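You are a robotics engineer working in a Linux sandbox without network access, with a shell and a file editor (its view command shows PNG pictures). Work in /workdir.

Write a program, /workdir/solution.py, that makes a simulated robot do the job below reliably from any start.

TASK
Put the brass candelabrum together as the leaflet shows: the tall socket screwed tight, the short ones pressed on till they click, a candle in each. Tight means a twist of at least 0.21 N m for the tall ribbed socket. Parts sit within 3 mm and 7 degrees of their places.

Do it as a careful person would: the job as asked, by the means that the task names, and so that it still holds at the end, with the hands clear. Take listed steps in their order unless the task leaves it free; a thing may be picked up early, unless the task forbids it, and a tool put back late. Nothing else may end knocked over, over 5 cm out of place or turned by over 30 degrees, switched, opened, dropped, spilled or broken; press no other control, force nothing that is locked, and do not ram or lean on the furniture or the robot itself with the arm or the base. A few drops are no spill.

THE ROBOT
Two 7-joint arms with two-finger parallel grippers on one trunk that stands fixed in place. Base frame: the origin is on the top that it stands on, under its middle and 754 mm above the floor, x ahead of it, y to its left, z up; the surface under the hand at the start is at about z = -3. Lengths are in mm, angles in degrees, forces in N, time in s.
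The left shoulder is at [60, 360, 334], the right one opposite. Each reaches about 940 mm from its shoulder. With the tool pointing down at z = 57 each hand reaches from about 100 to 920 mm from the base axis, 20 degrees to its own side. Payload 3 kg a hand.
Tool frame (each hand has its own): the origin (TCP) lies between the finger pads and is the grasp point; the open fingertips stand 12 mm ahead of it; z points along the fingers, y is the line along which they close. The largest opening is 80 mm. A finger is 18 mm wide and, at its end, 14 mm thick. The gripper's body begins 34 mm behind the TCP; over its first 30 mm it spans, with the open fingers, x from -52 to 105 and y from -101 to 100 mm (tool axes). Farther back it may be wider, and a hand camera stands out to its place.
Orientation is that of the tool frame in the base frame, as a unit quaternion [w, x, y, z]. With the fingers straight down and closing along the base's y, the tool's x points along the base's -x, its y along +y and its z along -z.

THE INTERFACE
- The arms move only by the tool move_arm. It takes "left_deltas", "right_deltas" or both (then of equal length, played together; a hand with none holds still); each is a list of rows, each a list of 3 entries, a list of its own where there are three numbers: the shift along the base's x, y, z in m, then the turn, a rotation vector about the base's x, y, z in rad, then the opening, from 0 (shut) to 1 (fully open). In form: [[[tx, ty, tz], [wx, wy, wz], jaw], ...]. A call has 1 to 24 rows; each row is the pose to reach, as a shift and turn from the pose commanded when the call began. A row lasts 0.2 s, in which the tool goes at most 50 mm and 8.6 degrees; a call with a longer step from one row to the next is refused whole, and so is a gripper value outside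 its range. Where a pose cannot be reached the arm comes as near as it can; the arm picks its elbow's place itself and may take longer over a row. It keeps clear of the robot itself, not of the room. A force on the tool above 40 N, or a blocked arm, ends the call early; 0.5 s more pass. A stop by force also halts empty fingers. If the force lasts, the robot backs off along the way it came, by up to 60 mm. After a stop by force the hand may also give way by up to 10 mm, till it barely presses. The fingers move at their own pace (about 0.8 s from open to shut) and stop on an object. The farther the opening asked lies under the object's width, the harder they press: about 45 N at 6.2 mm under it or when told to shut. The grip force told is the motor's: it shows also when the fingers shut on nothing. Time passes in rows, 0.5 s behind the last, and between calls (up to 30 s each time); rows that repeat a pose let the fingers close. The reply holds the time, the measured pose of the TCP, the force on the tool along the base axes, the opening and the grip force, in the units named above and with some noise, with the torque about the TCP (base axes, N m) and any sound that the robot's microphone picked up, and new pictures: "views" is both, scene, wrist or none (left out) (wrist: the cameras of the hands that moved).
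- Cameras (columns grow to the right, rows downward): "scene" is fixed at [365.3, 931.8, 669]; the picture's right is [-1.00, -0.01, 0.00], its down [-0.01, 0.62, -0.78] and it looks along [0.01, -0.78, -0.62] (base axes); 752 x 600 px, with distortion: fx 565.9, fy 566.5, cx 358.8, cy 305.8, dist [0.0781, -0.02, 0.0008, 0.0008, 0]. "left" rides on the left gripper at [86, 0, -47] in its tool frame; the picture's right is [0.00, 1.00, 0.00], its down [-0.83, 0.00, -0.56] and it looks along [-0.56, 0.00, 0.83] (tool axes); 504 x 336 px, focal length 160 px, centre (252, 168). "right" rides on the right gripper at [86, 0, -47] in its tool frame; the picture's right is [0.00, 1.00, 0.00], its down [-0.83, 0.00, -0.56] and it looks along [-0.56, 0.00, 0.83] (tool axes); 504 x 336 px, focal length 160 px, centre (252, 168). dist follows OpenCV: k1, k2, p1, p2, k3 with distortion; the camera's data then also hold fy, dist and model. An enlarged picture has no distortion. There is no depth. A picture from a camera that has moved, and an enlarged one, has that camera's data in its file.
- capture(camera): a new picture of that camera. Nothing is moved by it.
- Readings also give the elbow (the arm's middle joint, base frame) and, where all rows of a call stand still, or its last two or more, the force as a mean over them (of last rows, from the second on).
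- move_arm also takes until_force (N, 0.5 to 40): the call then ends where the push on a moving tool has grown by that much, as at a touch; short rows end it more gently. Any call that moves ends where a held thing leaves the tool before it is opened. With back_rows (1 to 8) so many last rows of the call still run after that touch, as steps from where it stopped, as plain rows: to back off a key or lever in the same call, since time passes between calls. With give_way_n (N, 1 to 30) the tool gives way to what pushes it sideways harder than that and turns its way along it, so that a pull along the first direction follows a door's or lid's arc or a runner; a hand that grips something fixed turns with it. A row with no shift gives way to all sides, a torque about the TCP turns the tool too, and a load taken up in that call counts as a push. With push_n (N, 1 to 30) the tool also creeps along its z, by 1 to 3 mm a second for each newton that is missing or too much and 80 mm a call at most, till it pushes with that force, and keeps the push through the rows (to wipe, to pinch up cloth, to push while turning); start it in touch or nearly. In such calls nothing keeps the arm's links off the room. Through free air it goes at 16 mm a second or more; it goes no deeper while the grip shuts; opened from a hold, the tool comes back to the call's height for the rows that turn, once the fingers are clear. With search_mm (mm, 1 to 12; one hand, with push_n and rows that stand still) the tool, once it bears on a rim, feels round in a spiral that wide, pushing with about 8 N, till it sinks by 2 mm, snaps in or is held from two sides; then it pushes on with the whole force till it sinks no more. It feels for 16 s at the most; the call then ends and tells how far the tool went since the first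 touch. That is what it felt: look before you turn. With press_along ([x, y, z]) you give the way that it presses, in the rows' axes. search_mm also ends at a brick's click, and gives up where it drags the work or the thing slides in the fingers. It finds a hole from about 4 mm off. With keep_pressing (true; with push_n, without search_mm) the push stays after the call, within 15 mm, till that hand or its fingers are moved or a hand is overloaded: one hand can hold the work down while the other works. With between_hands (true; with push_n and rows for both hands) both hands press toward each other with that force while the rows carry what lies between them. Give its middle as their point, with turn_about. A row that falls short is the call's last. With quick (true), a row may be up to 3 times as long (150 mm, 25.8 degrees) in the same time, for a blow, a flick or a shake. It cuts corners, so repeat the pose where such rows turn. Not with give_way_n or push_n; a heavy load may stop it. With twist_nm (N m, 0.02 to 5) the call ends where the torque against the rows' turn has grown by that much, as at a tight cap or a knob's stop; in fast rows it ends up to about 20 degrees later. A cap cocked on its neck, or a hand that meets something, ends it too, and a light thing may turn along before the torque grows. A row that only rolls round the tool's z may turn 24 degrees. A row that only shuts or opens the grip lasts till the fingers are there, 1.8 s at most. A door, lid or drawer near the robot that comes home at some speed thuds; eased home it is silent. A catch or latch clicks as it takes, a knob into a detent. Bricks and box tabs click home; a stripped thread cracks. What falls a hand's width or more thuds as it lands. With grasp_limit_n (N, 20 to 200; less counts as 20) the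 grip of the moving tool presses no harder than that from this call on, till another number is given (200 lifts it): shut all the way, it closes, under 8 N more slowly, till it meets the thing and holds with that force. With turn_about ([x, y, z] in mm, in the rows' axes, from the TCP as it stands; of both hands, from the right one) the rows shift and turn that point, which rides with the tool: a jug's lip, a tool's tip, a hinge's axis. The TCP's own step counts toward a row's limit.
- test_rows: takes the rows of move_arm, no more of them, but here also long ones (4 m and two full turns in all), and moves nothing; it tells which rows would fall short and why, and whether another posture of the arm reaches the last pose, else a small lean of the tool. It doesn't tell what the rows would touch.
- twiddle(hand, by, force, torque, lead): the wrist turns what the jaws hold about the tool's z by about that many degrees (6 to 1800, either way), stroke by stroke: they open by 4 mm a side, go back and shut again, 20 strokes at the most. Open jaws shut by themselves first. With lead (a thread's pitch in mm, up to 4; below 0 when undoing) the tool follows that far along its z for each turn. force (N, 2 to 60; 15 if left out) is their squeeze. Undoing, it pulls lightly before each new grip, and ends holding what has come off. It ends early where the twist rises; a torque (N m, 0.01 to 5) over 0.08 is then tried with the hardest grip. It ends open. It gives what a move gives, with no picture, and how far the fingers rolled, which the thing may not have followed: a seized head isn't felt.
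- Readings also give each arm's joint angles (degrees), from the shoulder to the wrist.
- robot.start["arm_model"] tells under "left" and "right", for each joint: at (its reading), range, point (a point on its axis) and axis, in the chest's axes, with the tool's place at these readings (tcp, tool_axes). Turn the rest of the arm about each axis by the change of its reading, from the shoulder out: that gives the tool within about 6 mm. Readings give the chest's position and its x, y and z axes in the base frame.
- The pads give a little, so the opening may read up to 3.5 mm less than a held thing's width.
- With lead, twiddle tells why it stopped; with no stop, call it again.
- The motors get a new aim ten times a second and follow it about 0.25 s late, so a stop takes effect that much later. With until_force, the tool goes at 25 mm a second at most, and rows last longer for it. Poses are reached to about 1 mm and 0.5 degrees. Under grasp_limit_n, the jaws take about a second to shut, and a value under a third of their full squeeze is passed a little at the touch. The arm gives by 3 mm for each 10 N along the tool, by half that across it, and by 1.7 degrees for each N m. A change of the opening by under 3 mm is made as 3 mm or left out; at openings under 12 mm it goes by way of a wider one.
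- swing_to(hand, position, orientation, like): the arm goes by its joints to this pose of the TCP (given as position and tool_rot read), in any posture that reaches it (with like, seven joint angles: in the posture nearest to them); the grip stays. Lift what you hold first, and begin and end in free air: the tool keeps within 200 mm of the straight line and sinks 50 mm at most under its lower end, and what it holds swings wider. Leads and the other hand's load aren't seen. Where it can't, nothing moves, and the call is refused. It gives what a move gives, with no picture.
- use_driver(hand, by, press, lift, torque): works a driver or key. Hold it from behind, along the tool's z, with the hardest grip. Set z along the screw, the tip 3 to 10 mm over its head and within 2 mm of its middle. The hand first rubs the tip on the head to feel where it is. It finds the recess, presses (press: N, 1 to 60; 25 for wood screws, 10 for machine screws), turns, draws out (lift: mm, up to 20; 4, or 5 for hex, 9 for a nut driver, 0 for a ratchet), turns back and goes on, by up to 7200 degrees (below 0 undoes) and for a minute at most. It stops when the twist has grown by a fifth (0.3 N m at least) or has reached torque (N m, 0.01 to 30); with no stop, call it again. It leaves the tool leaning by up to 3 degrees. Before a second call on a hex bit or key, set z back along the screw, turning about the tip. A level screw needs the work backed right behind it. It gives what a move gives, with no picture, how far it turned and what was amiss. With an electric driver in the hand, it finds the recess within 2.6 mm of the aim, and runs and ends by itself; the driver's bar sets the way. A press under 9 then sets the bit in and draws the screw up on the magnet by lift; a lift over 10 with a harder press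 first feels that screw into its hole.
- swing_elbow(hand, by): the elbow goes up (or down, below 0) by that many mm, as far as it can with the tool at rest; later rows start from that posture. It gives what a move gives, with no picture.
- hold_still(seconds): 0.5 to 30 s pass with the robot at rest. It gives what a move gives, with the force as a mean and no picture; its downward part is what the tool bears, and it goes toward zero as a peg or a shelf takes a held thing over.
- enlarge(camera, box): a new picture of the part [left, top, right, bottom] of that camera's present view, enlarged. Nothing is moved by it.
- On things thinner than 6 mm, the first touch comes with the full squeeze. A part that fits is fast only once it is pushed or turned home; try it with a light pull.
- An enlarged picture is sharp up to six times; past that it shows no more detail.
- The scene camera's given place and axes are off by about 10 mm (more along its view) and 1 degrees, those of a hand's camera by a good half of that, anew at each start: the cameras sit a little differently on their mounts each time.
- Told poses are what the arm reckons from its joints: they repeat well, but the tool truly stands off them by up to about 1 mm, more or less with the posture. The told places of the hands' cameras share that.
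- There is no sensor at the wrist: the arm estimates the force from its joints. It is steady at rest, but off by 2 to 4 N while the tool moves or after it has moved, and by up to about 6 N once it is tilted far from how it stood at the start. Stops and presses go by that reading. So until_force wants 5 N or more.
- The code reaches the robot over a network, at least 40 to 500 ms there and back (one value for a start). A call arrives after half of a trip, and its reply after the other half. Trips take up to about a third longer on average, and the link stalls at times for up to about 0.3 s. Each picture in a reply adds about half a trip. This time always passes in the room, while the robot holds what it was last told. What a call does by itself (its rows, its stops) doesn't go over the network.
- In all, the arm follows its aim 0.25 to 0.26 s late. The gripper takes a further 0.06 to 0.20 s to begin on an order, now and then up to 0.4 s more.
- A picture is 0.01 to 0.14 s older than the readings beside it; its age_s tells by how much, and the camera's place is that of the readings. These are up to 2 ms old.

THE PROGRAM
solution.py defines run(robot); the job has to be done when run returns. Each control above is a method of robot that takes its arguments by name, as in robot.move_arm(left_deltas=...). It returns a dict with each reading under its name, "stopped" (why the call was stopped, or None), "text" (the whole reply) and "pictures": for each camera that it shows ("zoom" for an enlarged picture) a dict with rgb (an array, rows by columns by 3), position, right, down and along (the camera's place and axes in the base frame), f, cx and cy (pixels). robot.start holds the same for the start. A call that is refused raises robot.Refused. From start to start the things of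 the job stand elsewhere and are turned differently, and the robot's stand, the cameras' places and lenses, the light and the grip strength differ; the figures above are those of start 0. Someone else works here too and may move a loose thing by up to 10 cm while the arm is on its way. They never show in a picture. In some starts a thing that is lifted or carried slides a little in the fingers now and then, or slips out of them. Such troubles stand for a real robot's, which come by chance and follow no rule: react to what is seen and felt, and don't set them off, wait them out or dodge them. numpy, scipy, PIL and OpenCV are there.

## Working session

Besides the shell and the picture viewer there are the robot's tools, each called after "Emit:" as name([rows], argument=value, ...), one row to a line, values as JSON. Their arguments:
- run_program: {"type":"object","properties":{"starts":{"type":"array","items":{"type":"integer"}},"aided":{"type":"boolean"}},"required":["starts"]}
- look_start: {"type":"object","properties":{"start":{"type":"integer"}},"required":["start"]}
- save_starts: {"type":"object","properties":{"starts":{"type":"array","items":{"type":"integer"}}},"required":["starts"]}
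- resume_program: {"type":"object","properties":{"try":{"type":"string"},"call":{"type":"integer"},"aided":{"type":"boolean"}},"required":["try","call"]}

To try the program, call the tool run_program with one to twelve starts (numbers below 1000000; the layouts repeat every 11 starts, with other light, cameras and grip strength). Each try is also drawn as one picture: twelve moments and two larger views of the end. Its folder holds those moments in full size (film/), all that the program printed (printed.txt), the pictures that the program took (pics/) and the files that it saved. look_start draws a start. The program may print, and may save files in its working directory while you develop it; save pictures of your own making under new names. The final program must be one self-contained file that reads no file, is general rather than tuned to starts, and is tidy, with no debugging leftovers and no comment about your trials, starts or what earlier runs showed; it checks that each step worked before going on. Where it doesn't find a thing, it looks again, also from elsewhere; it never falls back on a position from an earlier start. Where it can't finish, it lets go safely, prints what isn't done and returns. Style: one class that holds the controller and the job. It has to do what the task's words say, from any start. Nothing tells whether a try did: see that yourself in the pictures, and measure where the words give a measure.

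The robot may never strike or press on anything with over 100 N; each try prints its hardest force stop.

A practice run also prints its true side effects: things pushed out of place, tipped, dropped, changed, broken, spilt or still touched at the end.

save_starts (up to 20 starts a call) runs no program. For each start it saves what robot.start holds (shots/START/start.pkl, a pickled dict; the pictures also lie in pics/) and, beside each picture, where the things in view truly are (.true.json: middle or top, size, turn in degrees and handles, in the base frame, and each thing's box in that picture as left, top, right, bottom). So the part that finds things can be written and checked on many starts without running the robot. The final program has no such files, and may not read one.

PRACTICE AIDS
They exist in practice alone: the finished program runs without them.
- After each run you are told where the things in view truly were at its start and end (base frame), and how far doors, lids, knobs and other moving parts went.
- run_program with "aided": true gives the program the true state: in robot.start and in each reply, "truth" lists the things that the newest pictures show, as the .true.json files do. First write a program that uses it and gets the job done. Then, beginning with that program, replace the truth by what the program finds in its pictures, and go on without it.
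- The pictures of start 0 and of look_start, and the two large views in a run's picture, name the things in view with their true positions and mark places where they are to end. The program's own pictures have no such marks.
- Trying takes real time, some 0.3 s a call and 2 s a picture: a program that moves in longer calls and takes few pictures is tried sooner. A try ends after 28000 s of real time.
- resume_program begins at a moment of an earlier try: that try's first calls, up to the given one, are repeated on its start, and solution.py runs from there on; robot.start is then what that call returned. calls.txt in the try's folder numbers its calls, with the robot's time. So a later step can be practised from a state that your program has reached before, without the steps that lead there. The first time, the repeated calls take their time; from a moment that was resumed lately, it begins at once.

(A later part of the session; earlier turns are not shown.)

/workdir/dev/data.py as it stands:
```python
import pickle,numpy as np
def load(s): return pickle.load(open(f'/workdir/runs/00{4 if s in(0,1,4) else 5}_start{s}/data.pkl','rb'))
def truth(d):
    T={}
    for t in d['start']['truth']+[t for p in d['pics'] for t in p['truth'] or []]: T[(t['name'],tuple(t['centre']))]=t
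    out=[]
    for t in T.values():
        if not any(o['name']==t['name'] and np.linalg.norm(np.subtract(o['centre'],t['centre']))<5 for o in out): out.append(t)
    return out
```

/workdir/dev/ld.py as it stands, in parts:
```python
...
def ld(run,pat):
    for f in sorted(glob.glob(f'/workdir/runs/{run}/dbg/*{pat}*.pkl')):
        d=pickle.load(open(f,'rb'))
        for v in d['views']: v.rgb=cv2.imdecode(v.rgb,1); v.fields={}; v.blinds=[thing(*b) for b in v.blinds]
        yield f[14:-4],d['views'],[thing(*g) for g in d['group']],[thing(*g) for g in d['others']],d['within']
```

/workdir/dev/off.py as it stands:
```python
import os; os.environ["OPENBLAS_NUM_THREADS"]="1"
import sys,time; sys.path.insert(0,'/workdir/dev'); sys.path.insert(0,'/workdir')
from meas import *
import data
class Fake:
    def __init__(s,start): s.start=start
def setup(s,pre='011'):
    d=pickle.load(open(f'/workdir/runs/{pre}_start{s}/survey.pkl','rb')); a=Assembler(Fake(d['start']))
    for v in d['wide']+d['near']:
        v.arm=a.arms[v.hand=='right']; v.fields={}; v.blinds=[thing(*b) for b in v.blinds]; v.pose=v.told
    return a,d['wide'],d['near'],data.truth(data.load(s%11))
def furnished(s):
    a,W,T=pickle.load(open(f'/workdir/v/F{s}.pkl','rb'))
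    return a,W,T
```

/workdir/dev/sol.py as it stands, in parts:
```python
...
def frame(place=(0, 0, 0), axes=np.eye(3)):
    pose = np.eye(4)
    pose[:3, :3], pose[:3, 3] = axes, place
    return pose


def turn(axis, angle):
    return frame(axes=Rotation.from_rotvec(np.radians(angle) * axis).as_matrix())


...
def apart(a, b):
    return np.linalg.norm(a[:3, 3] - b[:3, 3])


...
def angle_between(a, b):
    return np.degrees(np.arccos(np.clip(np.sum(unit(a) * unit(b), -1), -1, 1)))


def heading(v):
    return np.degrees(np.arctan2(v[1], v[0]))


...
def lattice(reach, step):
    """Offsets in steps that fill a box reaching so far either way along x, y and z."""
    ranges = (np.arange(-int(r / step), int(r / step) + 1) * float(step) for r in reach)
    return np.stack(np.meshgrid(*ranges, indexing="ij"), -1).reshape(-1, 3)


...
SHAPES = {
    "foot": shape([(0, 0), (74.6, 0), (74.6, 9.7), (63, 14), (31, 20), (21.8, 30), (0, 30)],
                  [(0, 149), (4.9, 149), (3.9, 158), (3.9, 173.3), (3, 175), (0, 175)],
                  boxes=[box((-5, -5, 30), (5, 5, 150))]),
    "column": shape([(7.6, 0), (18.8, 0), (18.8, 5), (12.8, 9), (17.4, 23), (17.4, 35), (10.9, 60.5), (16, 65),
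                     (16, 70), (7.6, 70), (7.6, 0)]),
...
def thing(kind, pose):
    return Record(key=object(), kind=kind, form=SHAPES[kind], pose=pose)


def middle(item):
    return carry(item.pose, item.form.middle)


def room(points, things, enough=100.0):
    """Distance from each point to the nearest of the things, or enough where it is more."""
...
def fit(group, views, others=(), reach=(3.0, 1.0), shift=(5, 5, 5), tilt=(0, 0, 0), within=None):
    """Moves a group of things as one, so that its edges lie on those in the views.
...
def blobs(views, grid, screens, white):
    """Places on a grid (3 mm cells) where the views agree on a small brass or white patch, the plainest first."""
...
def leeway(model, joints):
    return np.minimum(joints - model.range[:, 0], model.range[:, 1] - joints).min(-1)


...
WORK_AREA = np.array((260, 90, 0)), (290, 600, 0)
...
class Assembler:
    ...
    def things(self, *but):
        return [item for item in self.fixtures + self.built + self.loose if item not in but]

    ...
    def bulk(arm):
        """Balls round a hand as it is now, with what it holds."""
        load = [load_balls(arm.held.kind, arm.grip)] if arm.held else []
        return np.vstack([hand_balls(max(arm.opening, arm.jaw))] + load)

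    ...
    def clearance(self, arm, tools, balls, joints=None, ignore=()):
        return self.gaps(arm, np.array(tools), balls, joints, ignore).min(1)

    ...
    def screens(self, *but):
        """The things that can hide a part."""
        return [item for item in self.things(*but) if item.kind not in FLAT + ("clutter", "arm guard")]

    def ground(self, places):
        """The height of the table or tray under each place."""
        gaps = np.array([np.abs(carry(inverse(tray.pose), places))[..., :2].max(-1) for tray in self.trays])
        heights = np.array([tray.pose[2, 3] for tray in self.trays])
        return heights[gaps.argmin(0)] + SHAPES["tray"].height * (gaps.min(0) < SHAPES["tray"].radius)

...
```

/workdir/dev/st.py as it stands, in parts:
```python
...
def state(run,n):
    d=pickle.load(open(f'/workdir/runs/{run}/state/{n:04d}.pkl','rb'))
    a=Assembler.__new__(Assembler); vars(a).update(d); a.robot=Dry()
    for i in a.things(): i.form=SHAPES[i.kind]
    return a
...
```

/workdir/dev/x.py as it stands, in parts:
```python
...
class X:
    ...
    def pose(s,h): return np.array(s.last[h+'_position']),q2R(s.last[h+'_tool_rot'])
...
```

```bash
cd /workdir && cat build.py dev/dbg.py dev/ed.py dev/tr.sh dev/lg.py dev/st.py dev/dv.py; cat dev/t_x.py; ls runs | tail -30; df -h . | tail -1
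```

```text
import glob,sys,re
s=''.join(open(f).read() for f in sorted(glob.glob('/workdir/src/[a-y]_*.py'))).rstrip()+'\n'
open('/workdir/dev/sol.py','w').write(s+'\n\ndef log(*a): print(*a)\ndef show(*a,**k): pass\nsave=show\n')
if sys.argv[1:]:
    for extra in sys.argv[1:]: s+='\n\n'+open(extra).read()
else: s=re.sub(r'.*#D\n','',s)
open('/workdir/solution.py','w').write(s)
import pickle, time, os, sys, traceback
np.set_printoptions(precision=2, suppress=True, linewidth=250, legacy="1.25")
_L = open('log.txt', 'w'); _N = [0, 0.0, 0]
def log(*a): print('[%d t%.0f c%.0f]' % (_N[0], _N[1], time.process_time()), *a, file=_L, flush=True)
def bare(v): return Record(**{k: x for k, x in vars(v).items() if k not in ('arm', 'fields', 'blinds')}, hand=v.arm.name, blinds=[(b.kind, b.pose) for b in v.blinds])
def show(tag, views, group, others=(), within=None):
    os.makedirs('dbg', exist_ok=True); ims = []
    for view in views:
        im = np.clip(view.rgb * 1.3, 0, 255).astype(np.uint8)
        for it in group:
            s = scan_edges(it, view, list(others) + list(group), 1.0, within)
            if not s: continue
            u, v, _ = project(view, s.points)
            for a, b, c in zip(u, v, support(s)): cv2.circle(im, (int(a * 16), int(b * 16)), 14, (0, 255, 0) if c > .4 else (255, 0, 255), -1, cv2.LINE_AA, 4)
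        ims.append(im)
    if not ims: return
    h = max(i.shape[0] for i in ims); _N[2] += 1
    name = 'dbg/%04d_%03d_%s' % (_N[0], _N[2], tag.replace(' ', '_'))
    cv2.imwrite(name + '.jpg', np.hstack([np.pad(i, ((0, h - len(i)), (0, 0), (0, 0))) for i in ims])[..., ::-1])
    if h < 400: pickle.dump(dict(views=[Record(**dict(vars(bare(v)), rgb=cv2.imencode('.jpg', v.rgb, [1, 97])[1])) for v in views], group=[(t.kind, t.pose) for t in group], others=[(t.kind, t.pose) for t in others], within=within), open(name + '.pkl', 'wb'))
class Spy:
    def __init__(s, r): s.r = r; s.start = r.start; s.Refused = r.Refused; s.truth = r.start.get('truth')
    def __getattr__(s, name):
        def f(**k):
            try: r = getattr(s.r, name)(**k)
            except s.Refused as e: log('REFUSED', name, e); raise
            finally: _N[0] += 1
            _N[1] = r.get('time_s', _N[1])
            e = {a: str(b).split('; the commanded')[0].replace('the force on the tool changed by as much as was asked', 'touch') for a, b in r.items() if not a.startswith(('left_', 'right_', 'chest')) and a not in ('text', 'truth', 'pictures', 'time_s') and not a.startswith('stopped in') and 'times;' not in a and 'allow' not in a and a != 'stops so far' and b is not None}
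            h = k.get('hand') or ('left' if 'left_deltas' in k else 'right')
            if h + '_position' in r:
                rows = k.get(h + '_deltas', [])
                log('  .', name[:7], h[0], len(rows), {a: b for a, b in k.items() if 'deltas' not in a and a != 'hand'} or '', r[h + '_position'], 'F', r[h + '_force'], 'T', r[h + '_ft_torque'], 'o', r[h + '_opening'], r[h + '_grasp_force'], np.round(r[h + '_joint angles']).astype(int), e or '')
            elif name == 'test_rows' and any('short' in a for a in e): log('  . test', str(e)[:200])
            return r
        return f
log({k: v for k, v in os.environ.items() if 'THREADS' in k})
def save(a, tag):
    os.makedirs('state', exist_ok=True); log('=====', tag)
    pickle.dump({k: v for k, v in vars(a).items() if k != 'robot'}, open('state/%04d.pkl' % _N[0], 'wb'))
def restore(robot, pattern):
    import glob
    j = np.r_[robot.start['left_joint angles'], robot.start['right_joint angles']]
    S = [(f, pickle.load(open(f, 'rb'))) for f in glob.glob('/workdir/runs/%s.pkl' % pattern)]
    f, d = min(S, key=lambda s: np.abs(np.r_[s[1]['arms'][0].joints, s[1]['arms'][1].joints] - j).sum())
    a = Assembler.__new__(Assembler); a.clicked = False; vars(a).update(d); a.robot = Spy(robot); a.read(robot.start); log('restored', f); _N[0] = int(f[-8:-4])
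    for i in a.things(): i.form = SHAPES[i.kind]
    return a
def guarded(f):
    try: f()
    except Exception as e: log(traceback.format_exc()); raise SystemExit(repr(e))
def sub(f,a,b,n=1):
    f='/workdir/src/'+[x for x in __import__('os').listdir('/workdir/src') if x.startswith(f)][0]
    s=open(f).read(); assert a in s,(f,a); open(f,'w').write(s.replace(a,b) if n==0 else s.replace(a,b,n))
for d in /workdir/runs/$1_start*; do echo "$(basename $d): $(grep -h 'TROUBLE\|40 N limit\|make room' $d/log.txt | sed 's/ t[0-9]* c[0-9]*\]//; s/TROUBLE the //; s/   \. .*/ FORCE/; s/^\[//; s/ out of the hand//; s/is not where it was/gone/; s/does not sit in its place/nosit/' | tr '\n' ';' | cut -c1-600) end $(tail -1 $d/log.txt | cut -c1-18)"; done
import sys,re
r,a,b=sys.argv[1],int(sys.argv[2]),int(sys.argv[3]); mv=len(sys.argv)>4
for l in open(f'/workdir/runs/{r}/log.txt'):
    m=re.match(r'\[(\d+) t\d+ c\d+\] (.*)',l)
    if m and a<=int(m[1])<=b and (mv or not m[2].startswith('  .')):
        t=m[2].replace('  . move_ar ','.').replace('stopped in ','').replace("'stopped': ",'').replace(" hand out of reach, approached as far as the arm can",' SHORT').replace("'",'').replace(', ',' ')
        if mv and sys.argv[4]!='t': t=re.sub(r' T \[.*?\]','',t)
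        print(m[1],re.sub(' +',' ',t)[:260])
from ld import *
import re
class Dry:
    class Refused(Exception): pass
    def test_rows(s,**k): return {'text':''}
def state(run,n):
    d=pickle.load(open(f'/workdir/runs/{run}/state/{n:04d}.pkl','rb'))
    a=Assembler.__new__(Assembler); vars(a).update(d); a.robot=Dry()
    for i in a.things(): i.form=SHAPES[i.kind]
    return a
def moves(run):
    out={}
    for l in open(f'/workdir/runs/{run}/log.txt'):
        m=re.match(r'\[(\d+) .*?\]   \. \S+ (\w) \d+ (\{.*?\} )? ?(\[[^\]]*\]) F .* o (\S+) \S+ \[([^\]]*)\]',l)
        if m: out[int(m[1])]=(m[2],np.array(eval(m[4])),float(m[5]),np.array(m[6].split(),float))
    return out
def posed(a,mv):
    arm=a.arms[mv[0]=='r']; p=kinematics(arm.model,mv[3][None])[2][0]; p[:3,3]=mv[1]; return arm,p
def put(a,mv):
    arm,p=posed(a,mv); arm.pose=p; arm.joints=mv[3]; arm.opening=arm.jaw=mv[2]; return arm
import sys,glob; sys.path.insert(0,'/workdir'); import mont, numpy as np
from PIL import Image
ims=[]
for p in sys.argv[1:]:
    r,n=p.split(':')
    for f in sorted(glob.glob(f'/workdir/runs/{r}/dbg/*{n}*.jpg')):
        im=np.array(Image.open(f)); w=504 if len(im)<400 else 1512; print(f[14:])
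        ims+=[np.array(Image.fromarray(im[:,i:i+w]).resize((504,336) if w==504 else (756,336))) for i in range(0,im.shape[1],w)]
mont.mont(ims,'/workdir/v/a.png',3 if max(i.shape[1] for i in ims)==504 else 2, 1 if len(ims)<7 else .75)
def run(robot):
    a = restore(robot, '017_start22/state/*')
    c = robot.enlarge(camera='scene', box=[0,0,752,600])['pictures']['zoom']; d = np.array((347,8,160)) - c['position']; u, v = (int(o + 566 * (d @ c[k]) / (d @ c['along'])) for o, k in ((365, 'right'), (303, 'down')))
    def T(tag):
        out = [(t['centre'], t['tilt']) for t in robot.enlarge(camera='scene', box=[u-36,v-30,u+36,v+30]).get('truth', []) if 'socket' in t['name'] and abs(t['centre'][0] - 347) < 15 and abs(t['centre'][1] - 9) < 15]
        log('T', tag, out); return out and (out[0][1] > 1 or out[0][0][2] > 147.5)
    old = a.play
    def play(arm, poses, **k):
        try: return old(arm, poses, **k)
        except RuntimeError: return {'stopped': 1}
    a.play = play
    def go():
        br = [t for t in a.built if t.kind == 'arm'][1]
        seat = Record(kind='short socket', guide=br, pose=br.pose @ frame((100, 0, 19))); seat.tip = carry(seat.pose, 10.5 * Z); seat.targets = [seat.pose]
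        arm = a.fetch(seat.kind, seat.targets)
        a.read(a.robot.swing_elbow(hand=arm.name, by=200))
        a.insert(arm, seat); T('before')
        down = dict(press_along=[0, 0, -1])
        def grab(x, y, yaw=72):
            arm.jaw = 42
            a.travel(arm, pointing((x, y, 200), yaw, 0)); a.glide(arm, pointing((x, y, 160), yaw, 0), 4, until_force=8); a.set_jaw(arm, 0)
        def free():
            a.set_jaw(arm, 42); a.glide(arm, shifted(arm.pose, 35 * Z), 8)
        def fix():
            grab(347.8, 8.5); T('gripped')
            for f in (18, 30, 3): a.play(arm, [arm.pose] * 10, push_n=f, **down)
            free(); T('fixed')
        def pull():
            grab(408.5, 199)
            for k in range(8):
                r = a.play(arm, line(arm.pose, shifted(arm.pose, 1.5 * Z), 0.5))
                if r.get('heard'): break
            T('pulled')
            a.glide(arm, shifted(arm.pose, -6 * Z), 1, until_force=5)
        a.clicked = False; a.press(arm); bad = T('A'); a.let_go(arm); a.loose.pop()
        if bad: fix()
        for mode in 'BCBCAC':
            pull(); a.clicked = False
            if mode == 'C':
                free(); a.set_jaw(arm, 0); a.glide(arm, pointing((408.5, 199, 178), 72, 0), 2, until_force=5)
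            if mode == 'A': a.press(arm)
            for k in range(12):
                if not a.clicked: a.play(arm, line(arm.pose, shifted(arm.pose, -1.2 * Z), 0.3))
            a.play(arm, [arm.pose] * 6, push_n=3, **down)
            bad = T(mode); free()
            if bad: fix()
    guarded(go)
def save(*a): pass
011_start7
011_start8
011_start9
012_start2
012_start5
012_start8
013_start2
014_start2
014_start5
014_start8
015_start8
016_start8
017_start22
017_start23
017_start24
017_start25
017_start26
017_start27
017_start28
017_start29
017_start30
017_start31
017_start32
018_start8
019_start22
020_start22
021_start22
022_start22
023_start22
024_start22
/dev/vda        252G  4.0G   78G   5% /
```

```bash
cd /workdir && cat dev/t6.py dev/ld.py; ls runs/011_start3 runs/017_start25 | head -30; ls runs/017_start25/pics | head; grep -h "twiddle" runs/017_start2[2-7]/log.txt | cut -c1-330 | head -14
```

```text
from off import *
sol.log=lambda*a:0
for s in map(int,sys.argv[1:]):
    a,W,N,T=setup(s); t=time.time(); a.find_furniture(W,N); a.search(W,*WORK_AREA)
    P=[(x,min(a.loose,key=lambda i:np.linalg.norm(middle(i)-x['centre']))) for x in T if 'foot' not in x['name']]
    err=[np.linalg.norm(middle(i)-x['centre']) for x,i in P]
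    print(s,'%.0fs'%(time.time()-t),'missing',a.missing(),'maxerr %.1f'%max(err),'scores',np.sort([i.score for i in a.loose if i.kind!='candle'])[:4],[(i.kind[:5],round(angle_between(i.pose[:3,2],Z)),x['tilt']) for x,i in P if abs(angle_between(i.pose[:3,2],Z)-x['tilt'])>1.5])
    for v in W: v.fields={}
    pickle.dump((a,W,T),open(f'/workdir/v/F{s}.pkl','wb'))
from off import *
import glob
def ld(run,pat):
    for f in sorted(glob.glob(f'/workdir/runs/{run}/dbg/*{pat}*.pkl')):
        d=pickle.load(open(f,'rb'))
        for v in d['views']: v.rgb=cv2.imdecode(v.rgb,1); v.fields={}; v.blinds=[thing(*b) for b in v.blinds]
        yield f[14:-4],d['views'],[thing(*g) for g in d['group']],[thing(*g) for g in d['others']],d['within']
runs/011_start3:
calls.txt
film
film.png
log.txt
pics
printed.txt
solution.py
survey.pkl

runs/017_start25:
calls.txt
dbg
film
film.png
log.txt
pics
printed.txt
solution.py
state
000_left.json
000_left.png
000_right.json
000_right.png
000_scene.json
000_scene.png
009_zoom.json
009_zoom.png
010_zoom.json
010_zoom.png
[378 t627 c97]   . twiddle l 0 {'by': 1800, 'force': 20, 'torque': 0.294, 'lead': 1.25} [377.4, 103.5, 206.5] F [2.0, 0.6, 0.1] T [0.09, 0.31, -0.01] o 47.1 0.1 [  48  -12  -10  153   -3   39 -195] {'fingers rolled': '1040.0', 'strokes': '7'}
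[379 t676 c97]   . twiddle l 0 {'by': 1800, 'force': 20, 'torque': 0.294, 'lead': 1.25} [377.3, 103.7, 205.1] F [1.1, 0.4, 0.3] T [0.0, 0.18, 0.01] o 46.5 0.1 [ 28 -12  11 154   5  38 -41] {'stopped': 'the twist at the wrist rose to the torque asked for', 'fingers rolled': '414.0', 'strokes': '5'}
[312 t476 c73]   . twiddle r 0 {'by': 1800, 'force': 20, 'torque': 0.294, 'lead': 1.25} [365.0, 79.0, 203.9] F [0.6, 0.6, -0.2] T [-0.2, 0.09, -0.05] o 45.9 0.1 [ 41   8  14 129  -4  43 103] {'fingers rolled': '1010.0', 'strokes': '7'}
[313 t524 c73]   . twiddle r 0 {'by': 1800, 'force': 20, 'torque': 0.294, 'lead': 1.25} [365.2, 78.6, 202.0] F [0.4, -0.1, -1.3] T [0.04, 0.16, -0.14] o 46.2 0.2 [ 28   9  28 129  -6  43 -32] {'stopped': 'the twist at the wrist rose to the torque asked for', 'fingers rolled': '431.0', 'strokes': '5'}
```

```bash
cd /workdir && python3 build.py >/dev/null; cat dev/off.py; cat > dev/t10.py <<'E'
from off import *
sol.log=lambda*a:0
for s in map(int,sys.argv[1:]):
    a,W,T=pickle.load(open(f'/workdir/v/F{s}.pkl','rb'))
    for i in a.things(): i.form=SHAPES[i.kind]
    sc=np.sort([i.score for i in a.loose if i.kind!='candle'])
    a.loose=[i for i in a.loose if i.kind=='candle']
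    centre,reach=WORK_AREA
    grid = centre + lattice(reach, 3).reshape(2 * (reach[0] // 3) + 1, -1, 3); grid[..., 2] = a.ground(grid) + 8
    B=blobs(W,grid,a.screens(),False); tr={}; fa=[]
    for t,p in B:
        x=min((x for x in T if 'foot' not in x['name'] and 'candle ' not in x['name']),key=lambda x:np.linalg.norm((p-x['centre'])[:2]))
        d=np.linalg.norm((p-x['centre'])[:2])
        if d<30: tr.setdefault(x['name'],t)
        elif min(np.linalg.norm((p-x['centre'])[:2]) for x in T if 'arm' in x['name'])>115: fa.append(t)
    print(s,'true tints',np.sort(list(tr.values()))[:5],'false',np.array(fa)[:5],len(fa),'scores',sc[:6])
E
cd dev && python3 t10.py 0 1 2 3 4 5 6 7 8 9 10; grep -h -A7 "twiddle" ../runs/017_start31/log.txt | cut -c1-300 | head -20;  grep -h -A5 "twist at the wrist" ../runs/017_start2[27]/log.txt | cut -c1-200
```

```text
import os; os.environ["OPENBLAS_NUM_THREADS"]="1"
import sys,time; sys.path.insert(0,'/workdir/dev'); sys.path.insert(0,'/workdir')
from meas import *
import data
class Fake:
    def __init__(s,start): s.start=start
def setup(s,pre='011'):
    d=pickle.load(open(f'/workdir/runs/{pre}_start{s}/survey.pkl','rb')); a=Assembler(Fake(d['start']))
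    for v in d['wide']+d['near']:
        v.arm=a.arms[v.hand=='right']; v.fields={}; v.blinds=[thing(*b) for b in v.blinds]; v.pose=v.told
    return a,d['wide'],d['near'],data.truth(data.load(s%11))
def furnished(s):
    a,W,T=pickle.load(open(f'/workdir/v/F{s}.pkl','rb'))
    return a,W,T
0 true tints [0.12 0.22 0.24 0.25 0.28] false [0.35 0.23 0.2  0.15 0.11] 33 scores [0.59 0.61 0.61 0.61 0.62 0.63]
1 true tints [0.1  0.22 0.24 0.29 0.31] false [0.32 0.31 0.31 0.28 0.15] 41 scores [0.55 0.55 0.56 0.57 0.58 0.62]
2 true tints [0.11 0.24 0.26 0.29 0.3 ] false [0.28 0.25 0.25 0.18 0.15] 38 scores [0.58 0.59 0.6  0.61 0.62 0.63]
3 true tints [0.14 0.22 0.24 0.26 0.29] false [0.3  0.28 0.24 0.2  0.17] 59 scores [0.56 0.59 0.61 0.61 0.61 0.61]
4 true tints [0.08 0.22 0.26 0.26 0.27] false [0.3  0.3  0.27 0.22 0.11] 45 scores [0.63 0.64 0.64 0.64 0.66 0.66]
5 true tints [0.1  0.22 0.23 0.25 0.31] false [0.3  0.27 0.24 0.23 0.21] 37 scores [0.56 0.61 0.61 0.62 0.63 0.65]
6 true tints [0.11 0.18 0.18 0.21 0.23] false [0.31 0.31 0.17 0.15 0.15] 41 scores [0.55 0.59 0.6  0.62 0.62 0.63]
7 true tints [0.09 0.21 0.23 0.29 0.29] false [0.29 0.26 0.13 0.11 0.11] 34 scores [0.58 0.6  0.61 0.64 0.64 0.64]
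8 true tints [0.07 0.18 0.22 0.24 0.25] false [0.29 0.28 0.24 0.1  0.1 ] 42 scores [0.59 0.6  0.61 0.62 0.63 0.68]
9 true tints [0.09 0.17 0.24 0.27 0.28] false [0.34 0.24 0.24 0.2  0.17] 39 scores [0.57 0.59 0.6  0.6  0.62 0.62]
10 true tints [0.1  0.22 0.24 0.27 0.3 ] false [0.34 0.25 0.25 0.22 0.2 ] 34 scores [0.52 0.52 0.54 0.56 0.58 0.59]
[442 t571 c86]   . twiddle l 0 {'by': 1800, 'force': 20, 'torque': 0.294, 'lead': 1.25} [378.5, 153.0, 209.2] F [-0.9, 0.6, 2.7] T [-0.15, 0.15, -0.2] o 29.1 13.7 [ 22 -17  12 157   5  40 -19] {'stopped': 'the force on the tool passed its limit at 40 N (the readings are from after the stop)', 'stops
[443 t573 c86]   . move_ar l 3  [378.4, 153.2, 208.5] F [0.6, 0.0, -0.1] T [-0.13, 0.13, -0.13] o 29.1 27.8 [ 22 -17  12 157   5  40 -19] {'stops so far': '1, the hardest at 40 N'}
[444 t574 c86]   . move_ar l 5  [378.4, 153.2, 208.5] F [0.5, 0.1, 0.1] T [-0.17, 0.21, -0.13] o 29.1 26.8 [ 22 -17  12 158   5  40 -19] {'stops so far': '1, the hardest at 40 N'}
[445 t576 c86]   . move_ar l 5  [378.4, 153.2, 208.4] F [0.8, 0.3, 0.4] T [-0.2, 0.19, -0.14] o 29.1 27.0 [ 22 -17  12 158   5  40 -20] {'stops so far': '1, the hardest at 40 N'}
[446 t578 c86]   . move_ar l 5  [378.4, 153.2, 208.4] F [0.8, 0.1, 0.4] T [-0.14, 0.19, -0.02] o 29.1 26.6 [ 22 -17  12 158   5  40 -21] {'stops so far': '1, the hardest at 40 N'}
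[447 t642 c86]   . twiddle l 0 {'by': 1800, 'force': 20, 'torque': 0.294, 'lead': 1.25} [372.2, 148.4, 204.6] F [1.5, 0.2, -0.4] T [-0.18, 0.31, 0.06] o 44.7 0.1 [  38  -17   -4  158   -2   39 -124] {'stops so far': '1, the hardest at 40 N', 'fingers rolled': '881.0', 'strokes': '7'}
[448 t668 c86]   . twiddle l 0 {'by': 1800, 'force': 20, 'torque': 0.294, 'lead': 1.25} [374.3, 148.5, 201.6] F [-0.7, -0.4, -0.4] T [-0.08, 0.15, 0.02] o 46.5 0.0 [ 34 -16   0 158   1  38 -99] {'stopped': 'the twist at the wrist rose to the torque asked for', 'stops so far': '1, the hardest at 40 N
[449 t670 c86]   . move_ar l 3  [374.6, 147.5, 201.5] F [-0.5, -0.3, -0.4] T [-0.09, 0.16, -0.07] o 29.4 27.2 [ 34 -16   0 158   1  38 -99] {'stops so far': '1, the hardest at 40 N'}
[450 t672 c86]   . move_ar l 5  [374.5, 147.5, 201.4] F [-0.9, -0.4, -0.5] T [-0.11, 0.18, 0.2] o 29.4 27.2 [ 34 -16   0 158   1  38 -99] {'stops so far': '1, the hardest at 40 N'}
[451 t673 c86]   . move_ar l 3  [374.5, 147.5, 201.4] F [-0.7, -0.1, -0.6] T [-0.1, 0.18, 0.0] o 38.5 0.1 [ 34 -16   0 158   1  38 -99] {'stops so far': '1, the hardest at 40 N'}
[452 t674 c86]   . move_ar l 4  [375.2, 148.0, 231.4] F [0.6, -0.2, 1.2] T [-0.07, 0.34, -0.05] o 38.5 0.1 [ 34 -20   0 157   1  44 -99] {'stops so far': '1, the hardest at 40 N'}
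[454 t676 c86]   . move_ar l 3  [398.4, 126.3, 231.2] F [-1.1, 1.9, 0.2] T [-0.28, -0.17, 0.03] o 38.5 0.0 [ 34 -14   0 151   1  44 -98] {'stops so far': '1, the hardest at 40 N'}
[457 t678 c86]   . move_ar l 6  [352.2, 170.0, 231.2] F [0.0, -1.1, -0.8] T [0.05, 0.01, -0.06] o 38.5 0.1 [  33  -26   -1  162    1   45 -100] {'stops so far': '1, the hardest at 40 N'}
[459 t679 c86]   . move_ar l 3  [374.9, 147.2, 231.3] F [-0.3, 0.5, 0.4] T [-0.08, 0.05, -0.16] o 38.5 0.1 [ 34 -20   0 156   1  44 -99] {'stops so far': '1, the hardest at 40 N'}
[379 t676 c97]   . twiddle l 0 {'by': 1800, 'force': 20, 'torque': 0.294, 'lead': 1.25} [377.3, 103.7, 205.1] F [1.1, 0.4, 0.3] T [0.0, 0.18, 0.01] o 46.5 0.1 [ 28 -12  11 154   5  38 -41] {'stopped':
[380 t677 c97]   . move_ar l 3  [377.3, 103.7, 205.1] F [1.0, 0.5, 0.5] T [0.0, 0.19, -0.02] o 29.4 34.7 [ 28 -12  11 154   5  38 -41] 
[381 t679 c97]   . move_ar l 5  [377.3, 103.7, 205.1] F [0.9, 0.1, 0.3] T [0.01, 0.17, 0.26] o 29.4 35.3 [ 28 -12  11 154   5  38 -41] 
[382 t680 c97]   . move_ar l 3  [377.3, 103.7, 205.0] F [1.1, 0.5, 0.4] T [0.0, 0.18, 0.02] o 38.4 0.0 [ 28 -12  11 154   5  38 -42] 
[383 t682 c97]   . move_ar l 4  [376.9, 103.9, 235.3] F [2.0, -0.4, -0.1] T [-0.06, 0.26, 0.09] o 38.4 0.1 [ 29 -16  11 152   5  44 -42] 
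[385 t683 c97]   . move_ar l 3  [408.8, 111.5, 235.1] F [1.7, 0.4, 0.4] T [-0.03, 0.2, 0.07] o 38.4 0.2 [ 27 -13   9 148   4  44 -45] 
--
[313 t524 c73]   . twiddle r 0 {'by': 1800, 'force': 20, 'torque': 0.294, 'lead': 1.25} [365.2, 78.6, 202.0] F [0.4, -0.1, -1.3] T [0.04, 0.16, -0.14] o 46.2 0.2 [ 28   9  28 129  -6  43 -32] {'stoppe
[314 t525 c73]   . move_ar r 3  [365.2, 78.6, 202.0] F [0.5, -0.2, -1.2] T [0.04, 0.14, -0.16] o 29.1 34.6 [ 28   9  28 129  -6  43 -32] 
[315 t527 c73]   . move_ar r 5  [365.2, 78.6, 202.0] F [0.6, -0.4, -1.1] T [0.06, 0.15, 0.05] o 29.1 34.1 [ 28   9  28 129  -6  43 -32] 
[316 t528 c73]   . move_ar r 5  [365.2, 78.7, 202.0] F [1.6, 0.5, -0.5] T [-0.08, 0.35, 0.29] o 29.1 34.2 [ 28   9  28 129  -6  43 -32] 
[317 t530 c73]   . move_ar r 3  [365.2, 78.7, 202.0] F [0.7, -0.3, -0.2] T [0.07, 0.16, -0.08] o 38.1 0.0 [ 28   9  28 129  -6  43 -31] 
[318 t531 c73]   . move_ar r 4  [365.2, 79.2, 231.9] F [0.5, 0.1, -0.2] T [0.1, 0.2, -0.13] o 38.1 0.0 [ 27   6  28 128  -4  47 -33] 
```

```bash
cd /workdir/dev && cat > t10.py <<'E'
from off import *
sol.log=lambda*a:0
for s in map(int,sys.argv[1:]):
    a,W,T=pickle.load(open(f'/workdir/v/F{s}.pkl','rb'))
    for i in a.things(): i.form=SHAPES[i.kind]
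    centre,reach=WORK_AREA
    grid = centre + lattice(reach, 3).reshape(2 * (reach[0] // 3) + 1, -1, 3); grid[..., 2] = a.ground(grid) + 8
    B=[(t,p) for t,p in blobs(W,grid,a.screens(),False) if room(p,a.screens())>8]
    print(s,[(round(t,2),p[:2].astype(int).tolist(),min(a.screens(),key=lambda i:room(p,[i],500)).kind,int(room(p,a.screens()))) for t,p in B[:5]])
    L=a.loose; a.loose=[]
    B=blobs(W,grid,a.screens(),False)
    print('    ',sorted((round(max([t for t,p in B if np.linalg.norm((p-middle(i))[:2])<25]+[0]),2),i.kind) for i in L if i.kind!='candle')[:3])
E
python3 t10.py 0 1 2 3 4 5 6 7
```

```text
0 [(np.float64(0.35), [548, 417], 'arm', 72), (np.float64(0.2), [485, 273], 'arm', 40), (np.float64(0.2), [545, -330], 'leaflet room', 18), (np.float64(0.15), [548, 246], 'arm', 89), (np.float64(0.12), [401, -102], 'candle', 9)]
     [(np.float64(0.17), 'pan'), (np.float64(0.21), 'pan'), (np.float64(0.22), 'arm')]
1 [(np.float64(0.22), [533, 444], 'arm', 70), (np.float64(0.2), [476, 300], 'arm', 41), (np.float64(0.15), [548, 273], 'arm', 98), (np.float64(0.15), [371, -219], 'rack', 11), (np.float64(0.12), [539, -306], 'leaflet room', 33)]
     [(np.float64(0.21), 'pan'), (np.float64(0.22), 'arm'), (np.float64(0.22), 'arm')]
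2 [(np.float64(0.27), [539, 426], 'arm', 73), (np.float64(0.15), [485, 282], 'arm', 39), (np.float64(0.12), [548, 258], 'leaflet room', 70), (np.float64(0.08), [236, -510], 'arm base', 100), (np.float64(0.08), [41, 123], 'post', 66)]
     [(np.float64(0.18), 'short socket'), (np.float64(0.22), 'arm'), (np.float64(0.23), 'pan')]
3 [(np.float64(0.29), [509, 459], 'arm', 73), (np.float64(0.16), [431, -213], 'rack', 12), (np.float64(0.14), [431, -165], 'rack', 12), (np.float64(0.12), [431, -132], 'candle', 12), (np.float64(0.1), [431, -75], 'candle', 11)]
     [(np.float64(0.2), 'short socket'), (np.float64(0.22), 'arm'), (np.float64(0.22), 'tall socket')]
4 [(np.float64(0.29), [500, 369], 'arm', 73), (np.float64(0.1), [449, -408], 'rack', 10), (np.float64(0.1), [548, 690], 'arm', 100), (np.float64(0.08), [458, 336], 'arm', 42), (np.float64(0.08), [-10, -168], 'arm base', 95)]
     [(np.float64(0.07), 'pan'), (np.float64(0.22), 'short socket'), (np.float64(0.22), 'tall socket')]
5 [(np.float64(0.31), [545, 396], 'arm', 57), (np.float64(0.24), [86, -84], 'post', 58), (np.float64(0.23), [509, 282], 'pan', 10), (np.float64(0.21), [548, 261], 'pan', 51), (np.float64(0.15), [308, -285], 'candle', 12)]
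     [(np.float64(0.21), 'arm'), (np.float64(0.22), 'arm'), (np.float64(0.23), 'column')]
6 [(np.float64(0.31), [485, 462], 'arm', 74), (np.float64(0.11), [-16, 570], 'arm base', 100), (np.float64(0.1), [419, -75], 'candle', 11), (np.float64(0.1), [419, -102], 'rack', 12), (np.float64(0.1), [419, -132], 'candle', 11)]
     [(np.float64(0.17), 'short socket'), (np.float64(0.18), 'short socket'), (np.float64(0.18), 'tall socket')]
7 [(np.float64(0.33), [467, 477], 'arm', 71), (np.float64(0.11), [-28, 588], 'arm base', 100), (np.float64(0.11), [425, 330], 'arm', 38), (np.float64(0.1), [41, -474], 'arm base', 17), (np.float64(0.09), [-28, 636], 'ball', 100)]
     [(np.float64(0.16), 'pan'), (np.float64(0.21), 'tall socket'), (np.float64(0.22), 'arm')]
```

View /workdir/start0/pics/000_scene.png

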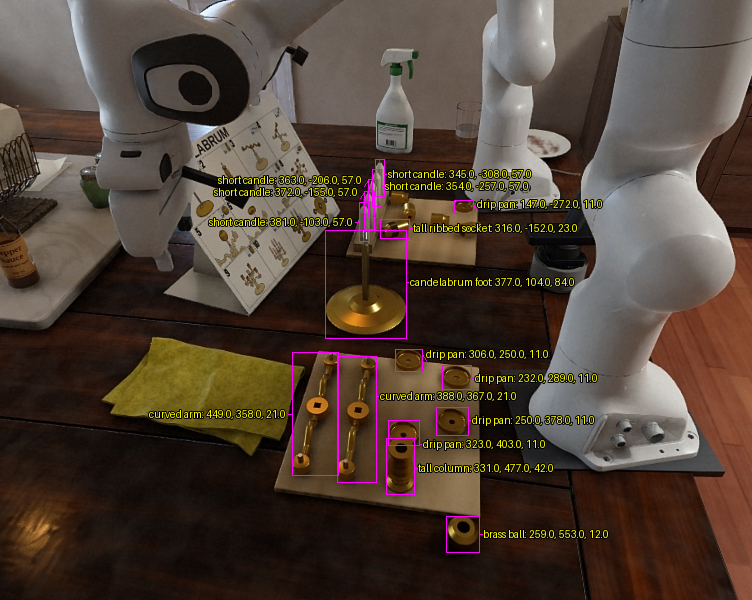

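```bash
cd /workdir/dev && cat > t10.py <<'E'
from ld import *
from collections import defaultdict
R=defaultdict(list)
for s in range(22,33):
    run=f'017_start{s}'
    for n,V,G,O,w in ld(run,'take'):
        it=G[0]; O=[o for o in O if apart(o.pose,it.pose)>1e-6]
        sc=[fit([thing(it.kind,it.pose)],[v],O,(4,2,1),(3,3,1.5),(5,5,8)) for v in V]
        R['take '+it.kind].append(sc)
        if min(sc)<0.5: print(n,np.round(sc,2))
    for n,V,G,O,w in ld(run,'square'):
        R['square'].append([fit(G,V,(),(0.6,),(2,2,1),(0,0,8),w)])
    for n,V,G,O,w in ld(run,'check'):
        it=G[0]; it.pose=frame(it.pose[:3,3])@turn(Z,heading(it.pose[:3,0]))
        sc=fit([it],V,O,(4,2,1),(2,2,1.5),(4,4,3)); R['check '+it.kind].append([sc,angle_between(it.pose[:3,2],Z)])
for k,v in R.items(): print(k,len(v),np.percentile(v,[0,5,15,50,95,100],axis=0).T.round(2).tolist())
E
python3 t10.py; python3 lg.py 017_start23 0 2000 | grep -n "TROUBLE\|=====" | tail -5
```

```text
017_start22/dbg/0286_027_take_tall_socket [0.31 0.3 ]
017_start22/dbg/0604_056_take_pan [0.19 0.24]
017_start24/dbg/0120_010_take_arm [0.48 0.62]
017_start24/dbg/0169_016_take_arm [0.48 0.61]
017_start27/dbg/0151_014_take_arm [0.46 0.54]
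017_start27/dbg/0339_035_take_pan [0.69 0.12]
017_start27/dbg/0445_045_take_pan [0.22 0.23]
017_start27/dbg/0534_053_take_pan [0.14 0.25]
017_start27/dbg/0763_074_take_short_socket [0.32 0.31]
017_start29/dbg/0897_082_take_short_socket [0.87 0.14]
017_start30/dbg/0144_012_take_arm [0.48 0.53]
017_start31/dbg/0115_010_take_arm [0.49 0.59]
017_start31/dbg/0284_026_take_ball [0.85 0.14]
017_start31/dbg/0828_077_take_short_socket [0.1  0.37]
017_start31/dbg/0999_086_take_short_socket [0.26 0.25]
017_start32/dbg/0623_054_take_pan [0.27 0.3 ]
take column 17 [[0.59, 0.7, 0.74, 0.76, 0.82, 0.82], [0.62, 0.7, 0.77, 0.82, 0.89, 0.97]]
take arm 23 [[0.46, 0.48, 0.48, 0.55, 0.63, 0.64], [0.53, 0.54, 0.57, 0.6, 0.63, 0.65]]
take ball 15 [[0.55, 0.56, 0.6, 0.78, 0.85, 0.86], [0.14, 0.49, 0.65, 0.72, 0.86, 0.88]]
take pan 38 [[0.14, 0.22, 0.65, 0.7, 0.81, 0.82], [0.12, 0.24, 0.64, 0.73, 0.85, 0.87]]
take tall socket 20 [[0.31, 0.6, 0.66, 0.73, 0.78, 0.8], [0.3, 0.64, 0.7, 0.76, 0.83, 0.87]]
take short socket 33 [[0.1, 0.3, 0.7, 0.77, 0.9, 0.92], [0.14, 0.28, 0.64, 0.78, 0.92, 0.94]]
take candle 17 [[0.77, 0.77, 0.83, 0.87, 0.93, 0.94], [0.73, 0.75, 0.8, 0.93, 0.96, 0.96]]
square 42 [[0.31, 0.36, 0.75, 0.82, 0.9, 0.91]]
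check column 10 [[0.68, 0.68, 0.7, 0.73, 0.76, 0.77], [0.12, 0.13, 0.13, 0.17, 0.28, 0.29]]
check arm 22 [[0.39, 0.52, 0.57, 0.6, 0.64, 0.64], [0.06, 0.14, 0.26, 0.45, 1.01, 1.59]]
check ball 6 [[0.68, 0.69, 0.69, 0.74, 0.79, 0.8], [0.12, 0.12, 0.12, 0.18, 0.35, 0.39]]
check pan 25 [[0.55, 0.64, 0.68, 0.72, 0.81, 0.82], [0.07, 0.13, 0.16, 0.34, 1.29, 1.45]]
check tall socket 5 [[0.64, 0.65, 0.65, 0.68, 0.71, 0.72], [0.08, 0.08, 0.08, 0.13, 0.18, 0.18]]
check short socket 15 [[0.71, 0.73, 0.75, 0.8, 0.89, 0.89], [0.09, 0.11, 0.18, 0.3, 1.09, 1.89]]
check candle 15 [[0.47, 0.59, 0.7, 0.8, 0.89, 0.9], [0.05, 0.07, 0.1, 0.17, 2.66, 4.98]]
71:215 ===== ball
81:252 ===== pan
91:289 ===== tall socket
116:361 TROUBLE there is no way to bring the tall socket to its place
117:361 ===== trouble
```

```bash
cd /workdir/dev && cat > t10.py <<'E'
from st import *
a=state('017_start23',361)
for arm in a.arms:
    print(arm.name,arm.resting,arm.pose[:3,3],arm.joints,arm.held and arm.held.kind,a.clearance(arm,[arm.pose],a.bulk(arm),arm.joints[None]),a.clearance(arm,[arm.pose],a.bulk(arm)),leeway(arm.model,arm.joints))
E
python3 t10.py; python3 lg.py 017_start23 345 380 m | grep -v identify | cut -c1-200 | head -40; tail -25 ../runs/017_start23/log.txt | cut -c1-200; grep -i -n "foot" ../runs/017_start28/printed.txt | head
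```

```text
left True [430.  659.6 419.9] [-24.5 -15.5 -13.  122.   -3.5  73.3   3.9] None [25.] [25.] 52.0
right False [302.6 323.1  69.6] [63.3 51.   9.2 81.1 -9.6 48.8 60.2] tall socket [0.3] [15.81] 48.0
345 .l 8 {until_force: 5} [303.2 324.0 48.5] F [1.6 2.1 2.8] o 29.4 31.0 [ 0 16 2 152 13 56 -176] {row 8 (left hand): touch}
345 down [ 0.69 0.32 -0.04 -0.14 0.15 0.26]
346 .l 3 [302.6 323.4 48.3] F [2.4 2.8 2.8] o 38.6 0.1 [ 0 16 2 153 13 56 -176] 
347 .l 5 [330.2 331.6 76.6] F [0.4 1.6 1.1] o 38.6 0.0 [ -1 13 1 149 12 63 -174] 
347 plan tall socket right 3.1 [300.46 323.76 48.45] z [-0. -0. -1.] x [-0.97 -0.26 -0. ] lean 0 to [216.91 102.71 156.37] [0. 0. 1.]
349 .l 24 [460.2 580.0 318.1] F [1.1 -1.0 -1.6] o 38.6 0.1 [-16 -9 -13 128 1 71 -39] 
350 .l 7 [429.9 659.6 420.0] F [0.8 -1.6 0.4] o 38.6 0.2 [-25 -16 -13 122 -4 73 4] 
352 .r 24 [529.5 97.6 301.9] F [1.0 -0.2 1.0] o 37.8 0.0 [ 16 23 33 96 -14 65 50] 
353 .r 9 [313.6 275.8 127.3] F [2.8 -1.3 -0.8] o 37.8 0.0 [ 41 43 32 94 -28 52 70] 
355 .r 6 [300.5 323.5 82.2] F [0.8 0.1 1.9] o 37.8 0.0 [ 48 54 29 81 -30 53 71] 
356 refit 0.77 [ 1.89 -0.51 0.48] [ 0. -0. 1.]
357 .r 1 [302.3 323.1 82.9] F [0.0 0.9 0.8] o 37.8 0.0 [ 48 54 29 81 -30 53 71] 
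358 .r 9 {until_force: 8} [303.0 322.8 48.9] F [0.6 0.7 1.4] o 37.8 0.0 [ 49 57 28 80 -30 50 70] 
359 .r 3 [302.9 322.9 49.3] F [1.0 1.0 2.0] o 29.7 31.3 [ 50 57 28 79 -31 51 71] 
360 .r 3 [302.3 323.1 69.4] F [0.6 0.3 -1.8] o 29.7 30.7 [ 49 55 28 80 -30 52 70] 
360 bring 1.0 [217.31 102.22 203.74] [ 0. -0. -1.] [-1. 0.06 -0. ]
361  . swing_e r 0 {by: 200} [302.6 323.1 69.6] F [2.0 0.5 -1.7] o 29.7 30.6 [ 63 51 9 81 -10 49 60] {right SHORT: row 1}
361 bring 1.0 [217.43 102.34 203.74] [ 0. -0. -1.] [-0.98 -0.2 -0. ]
361 bring 1.0 [217.5 102.49 203.74] [ 0. -0. -1.] [-0.9 -0.44 -0. ]
361 bring 1.0 [217.54 102.65 203.74] [ 0.01 0. -1. ] [-0.75 -0.66 -0. ]
361 bring 1.0 [217.53 102.81 203.74] [ 0. 0. -1.] [-0.55 -0.83 -0. ]
361 bring 1.1 [217.49 102.97 203.74] [ 0. 0. -1.] [-0.32 -0.95 -0. ]
361 bring 1.1 [217.4 103.11 203.74] [ 0. 0. -1.] [-0.06 -1. -0. ]
361 bring 1.2 [217.17 102.13 203.74] [ 0. -0. -1.] [-0.95 0.32 -0. ]
361 TROUBLE there is no way to bring the tall socket to its place
361 ===== trouble
362 .r 3 [302.8 322.8 88.9] F [1.4 0.6 -0.9] o 29.7 31.3 [ 63 49 10 82 -10 50 60] 
364 .r 24 [662.4 -316.2 392.2] F [2.0 -0.2 -2.1] o 29.7 31.1 [ 15 8 -11 99 -1 73 22] 
365 .r 12 [430.5 -659.8 420.4] F [1.5 0.7 3.5] o 0.0 24.5 [ -3 -18 -32 122 -9 74 9] {row 12 (right hand): the held thing left the tool heard: thud thud}
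365 Traceback (most recent call last):
366 .r 3 [430.8 -659.8 440.6] F [1.4 0.5 0.9] o 0.0 24.4 [ -3 -18 -31 119 -9 77 9] {heard: thud thud thud thud}
367 .r 3 [430.6 -659.5 460.2] F [0.1 1.9 0.0] o 0.0 24.0 [ -3 -18 -31 116 -9 80 9] 
369 .r 2 [430.2 -660.3 419.9] F [1.7 0.5 2.5] o 0.0 24.3 [ -4 -18 -31 122 -10 74 9] 
  File "solution.py", line 1403, in add
    self.recover()
    ~~~~~~~~~~~~^^
  File "solution.py", line 1429, in recover
    self.review(self.look_around(place), place, (170, 170, 0))
                ~~~~~~~~~~~~~~~~^^^^^^^
  File "solution.py", line 996, in look_around
    if self.travel(arm, tools[best]):
       ~~~~~~~~~~~^^^^^^^^^^^^^^^^^^
  File "solution.py", line 786, in travel
    self.rest(other)
    ~~~~~~~~~^^^^^^^
  File "solution.py", line 821, in rest
    arm.resting = self.travel(arm, arm.rest)
                  ~~~~~~~~~~~^^^^^^^^^^^^^^^
  File "solution.py", line 791, in travel
    self.play(arm, poses)
    ~~~~~~~~~^^^^^^^^^^^^
  File "solution.py", line 676, in play
    raise RuntimeError(f"the {lost.kind} slipped out of the hand")
RuntimeError: the tall socket slipped out of the hand

[366 t587 c123]   . move_ar r 3  [430.8, -659.8, 440.6] F [1.4, 0.5, 0.9] T [0.11, 0.22, 0.0] o 0.0 24.4 [ -3 -18 -31 119  -9  77   9] {'heard': 'thud, thud, thud, thud'}
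[367 t588 c123]   . move_ar r 3  [430.6, -659.5, 460.2] F [0.1, 1.9, 0.0] T [0.08, -0.05, -0.03] o 0.0 24.0 [ -3 -18 -31 116  -9  80   9] 
[369 t589 c123]   . move_ar r 2  [430.2, -660.3, 419.9] F [1.7, 0.5, 2.5] T [0.11, 0.14, 0.05] o 0.0 24.3 [ -4 -18 -31 122 -10  74   9] 
```

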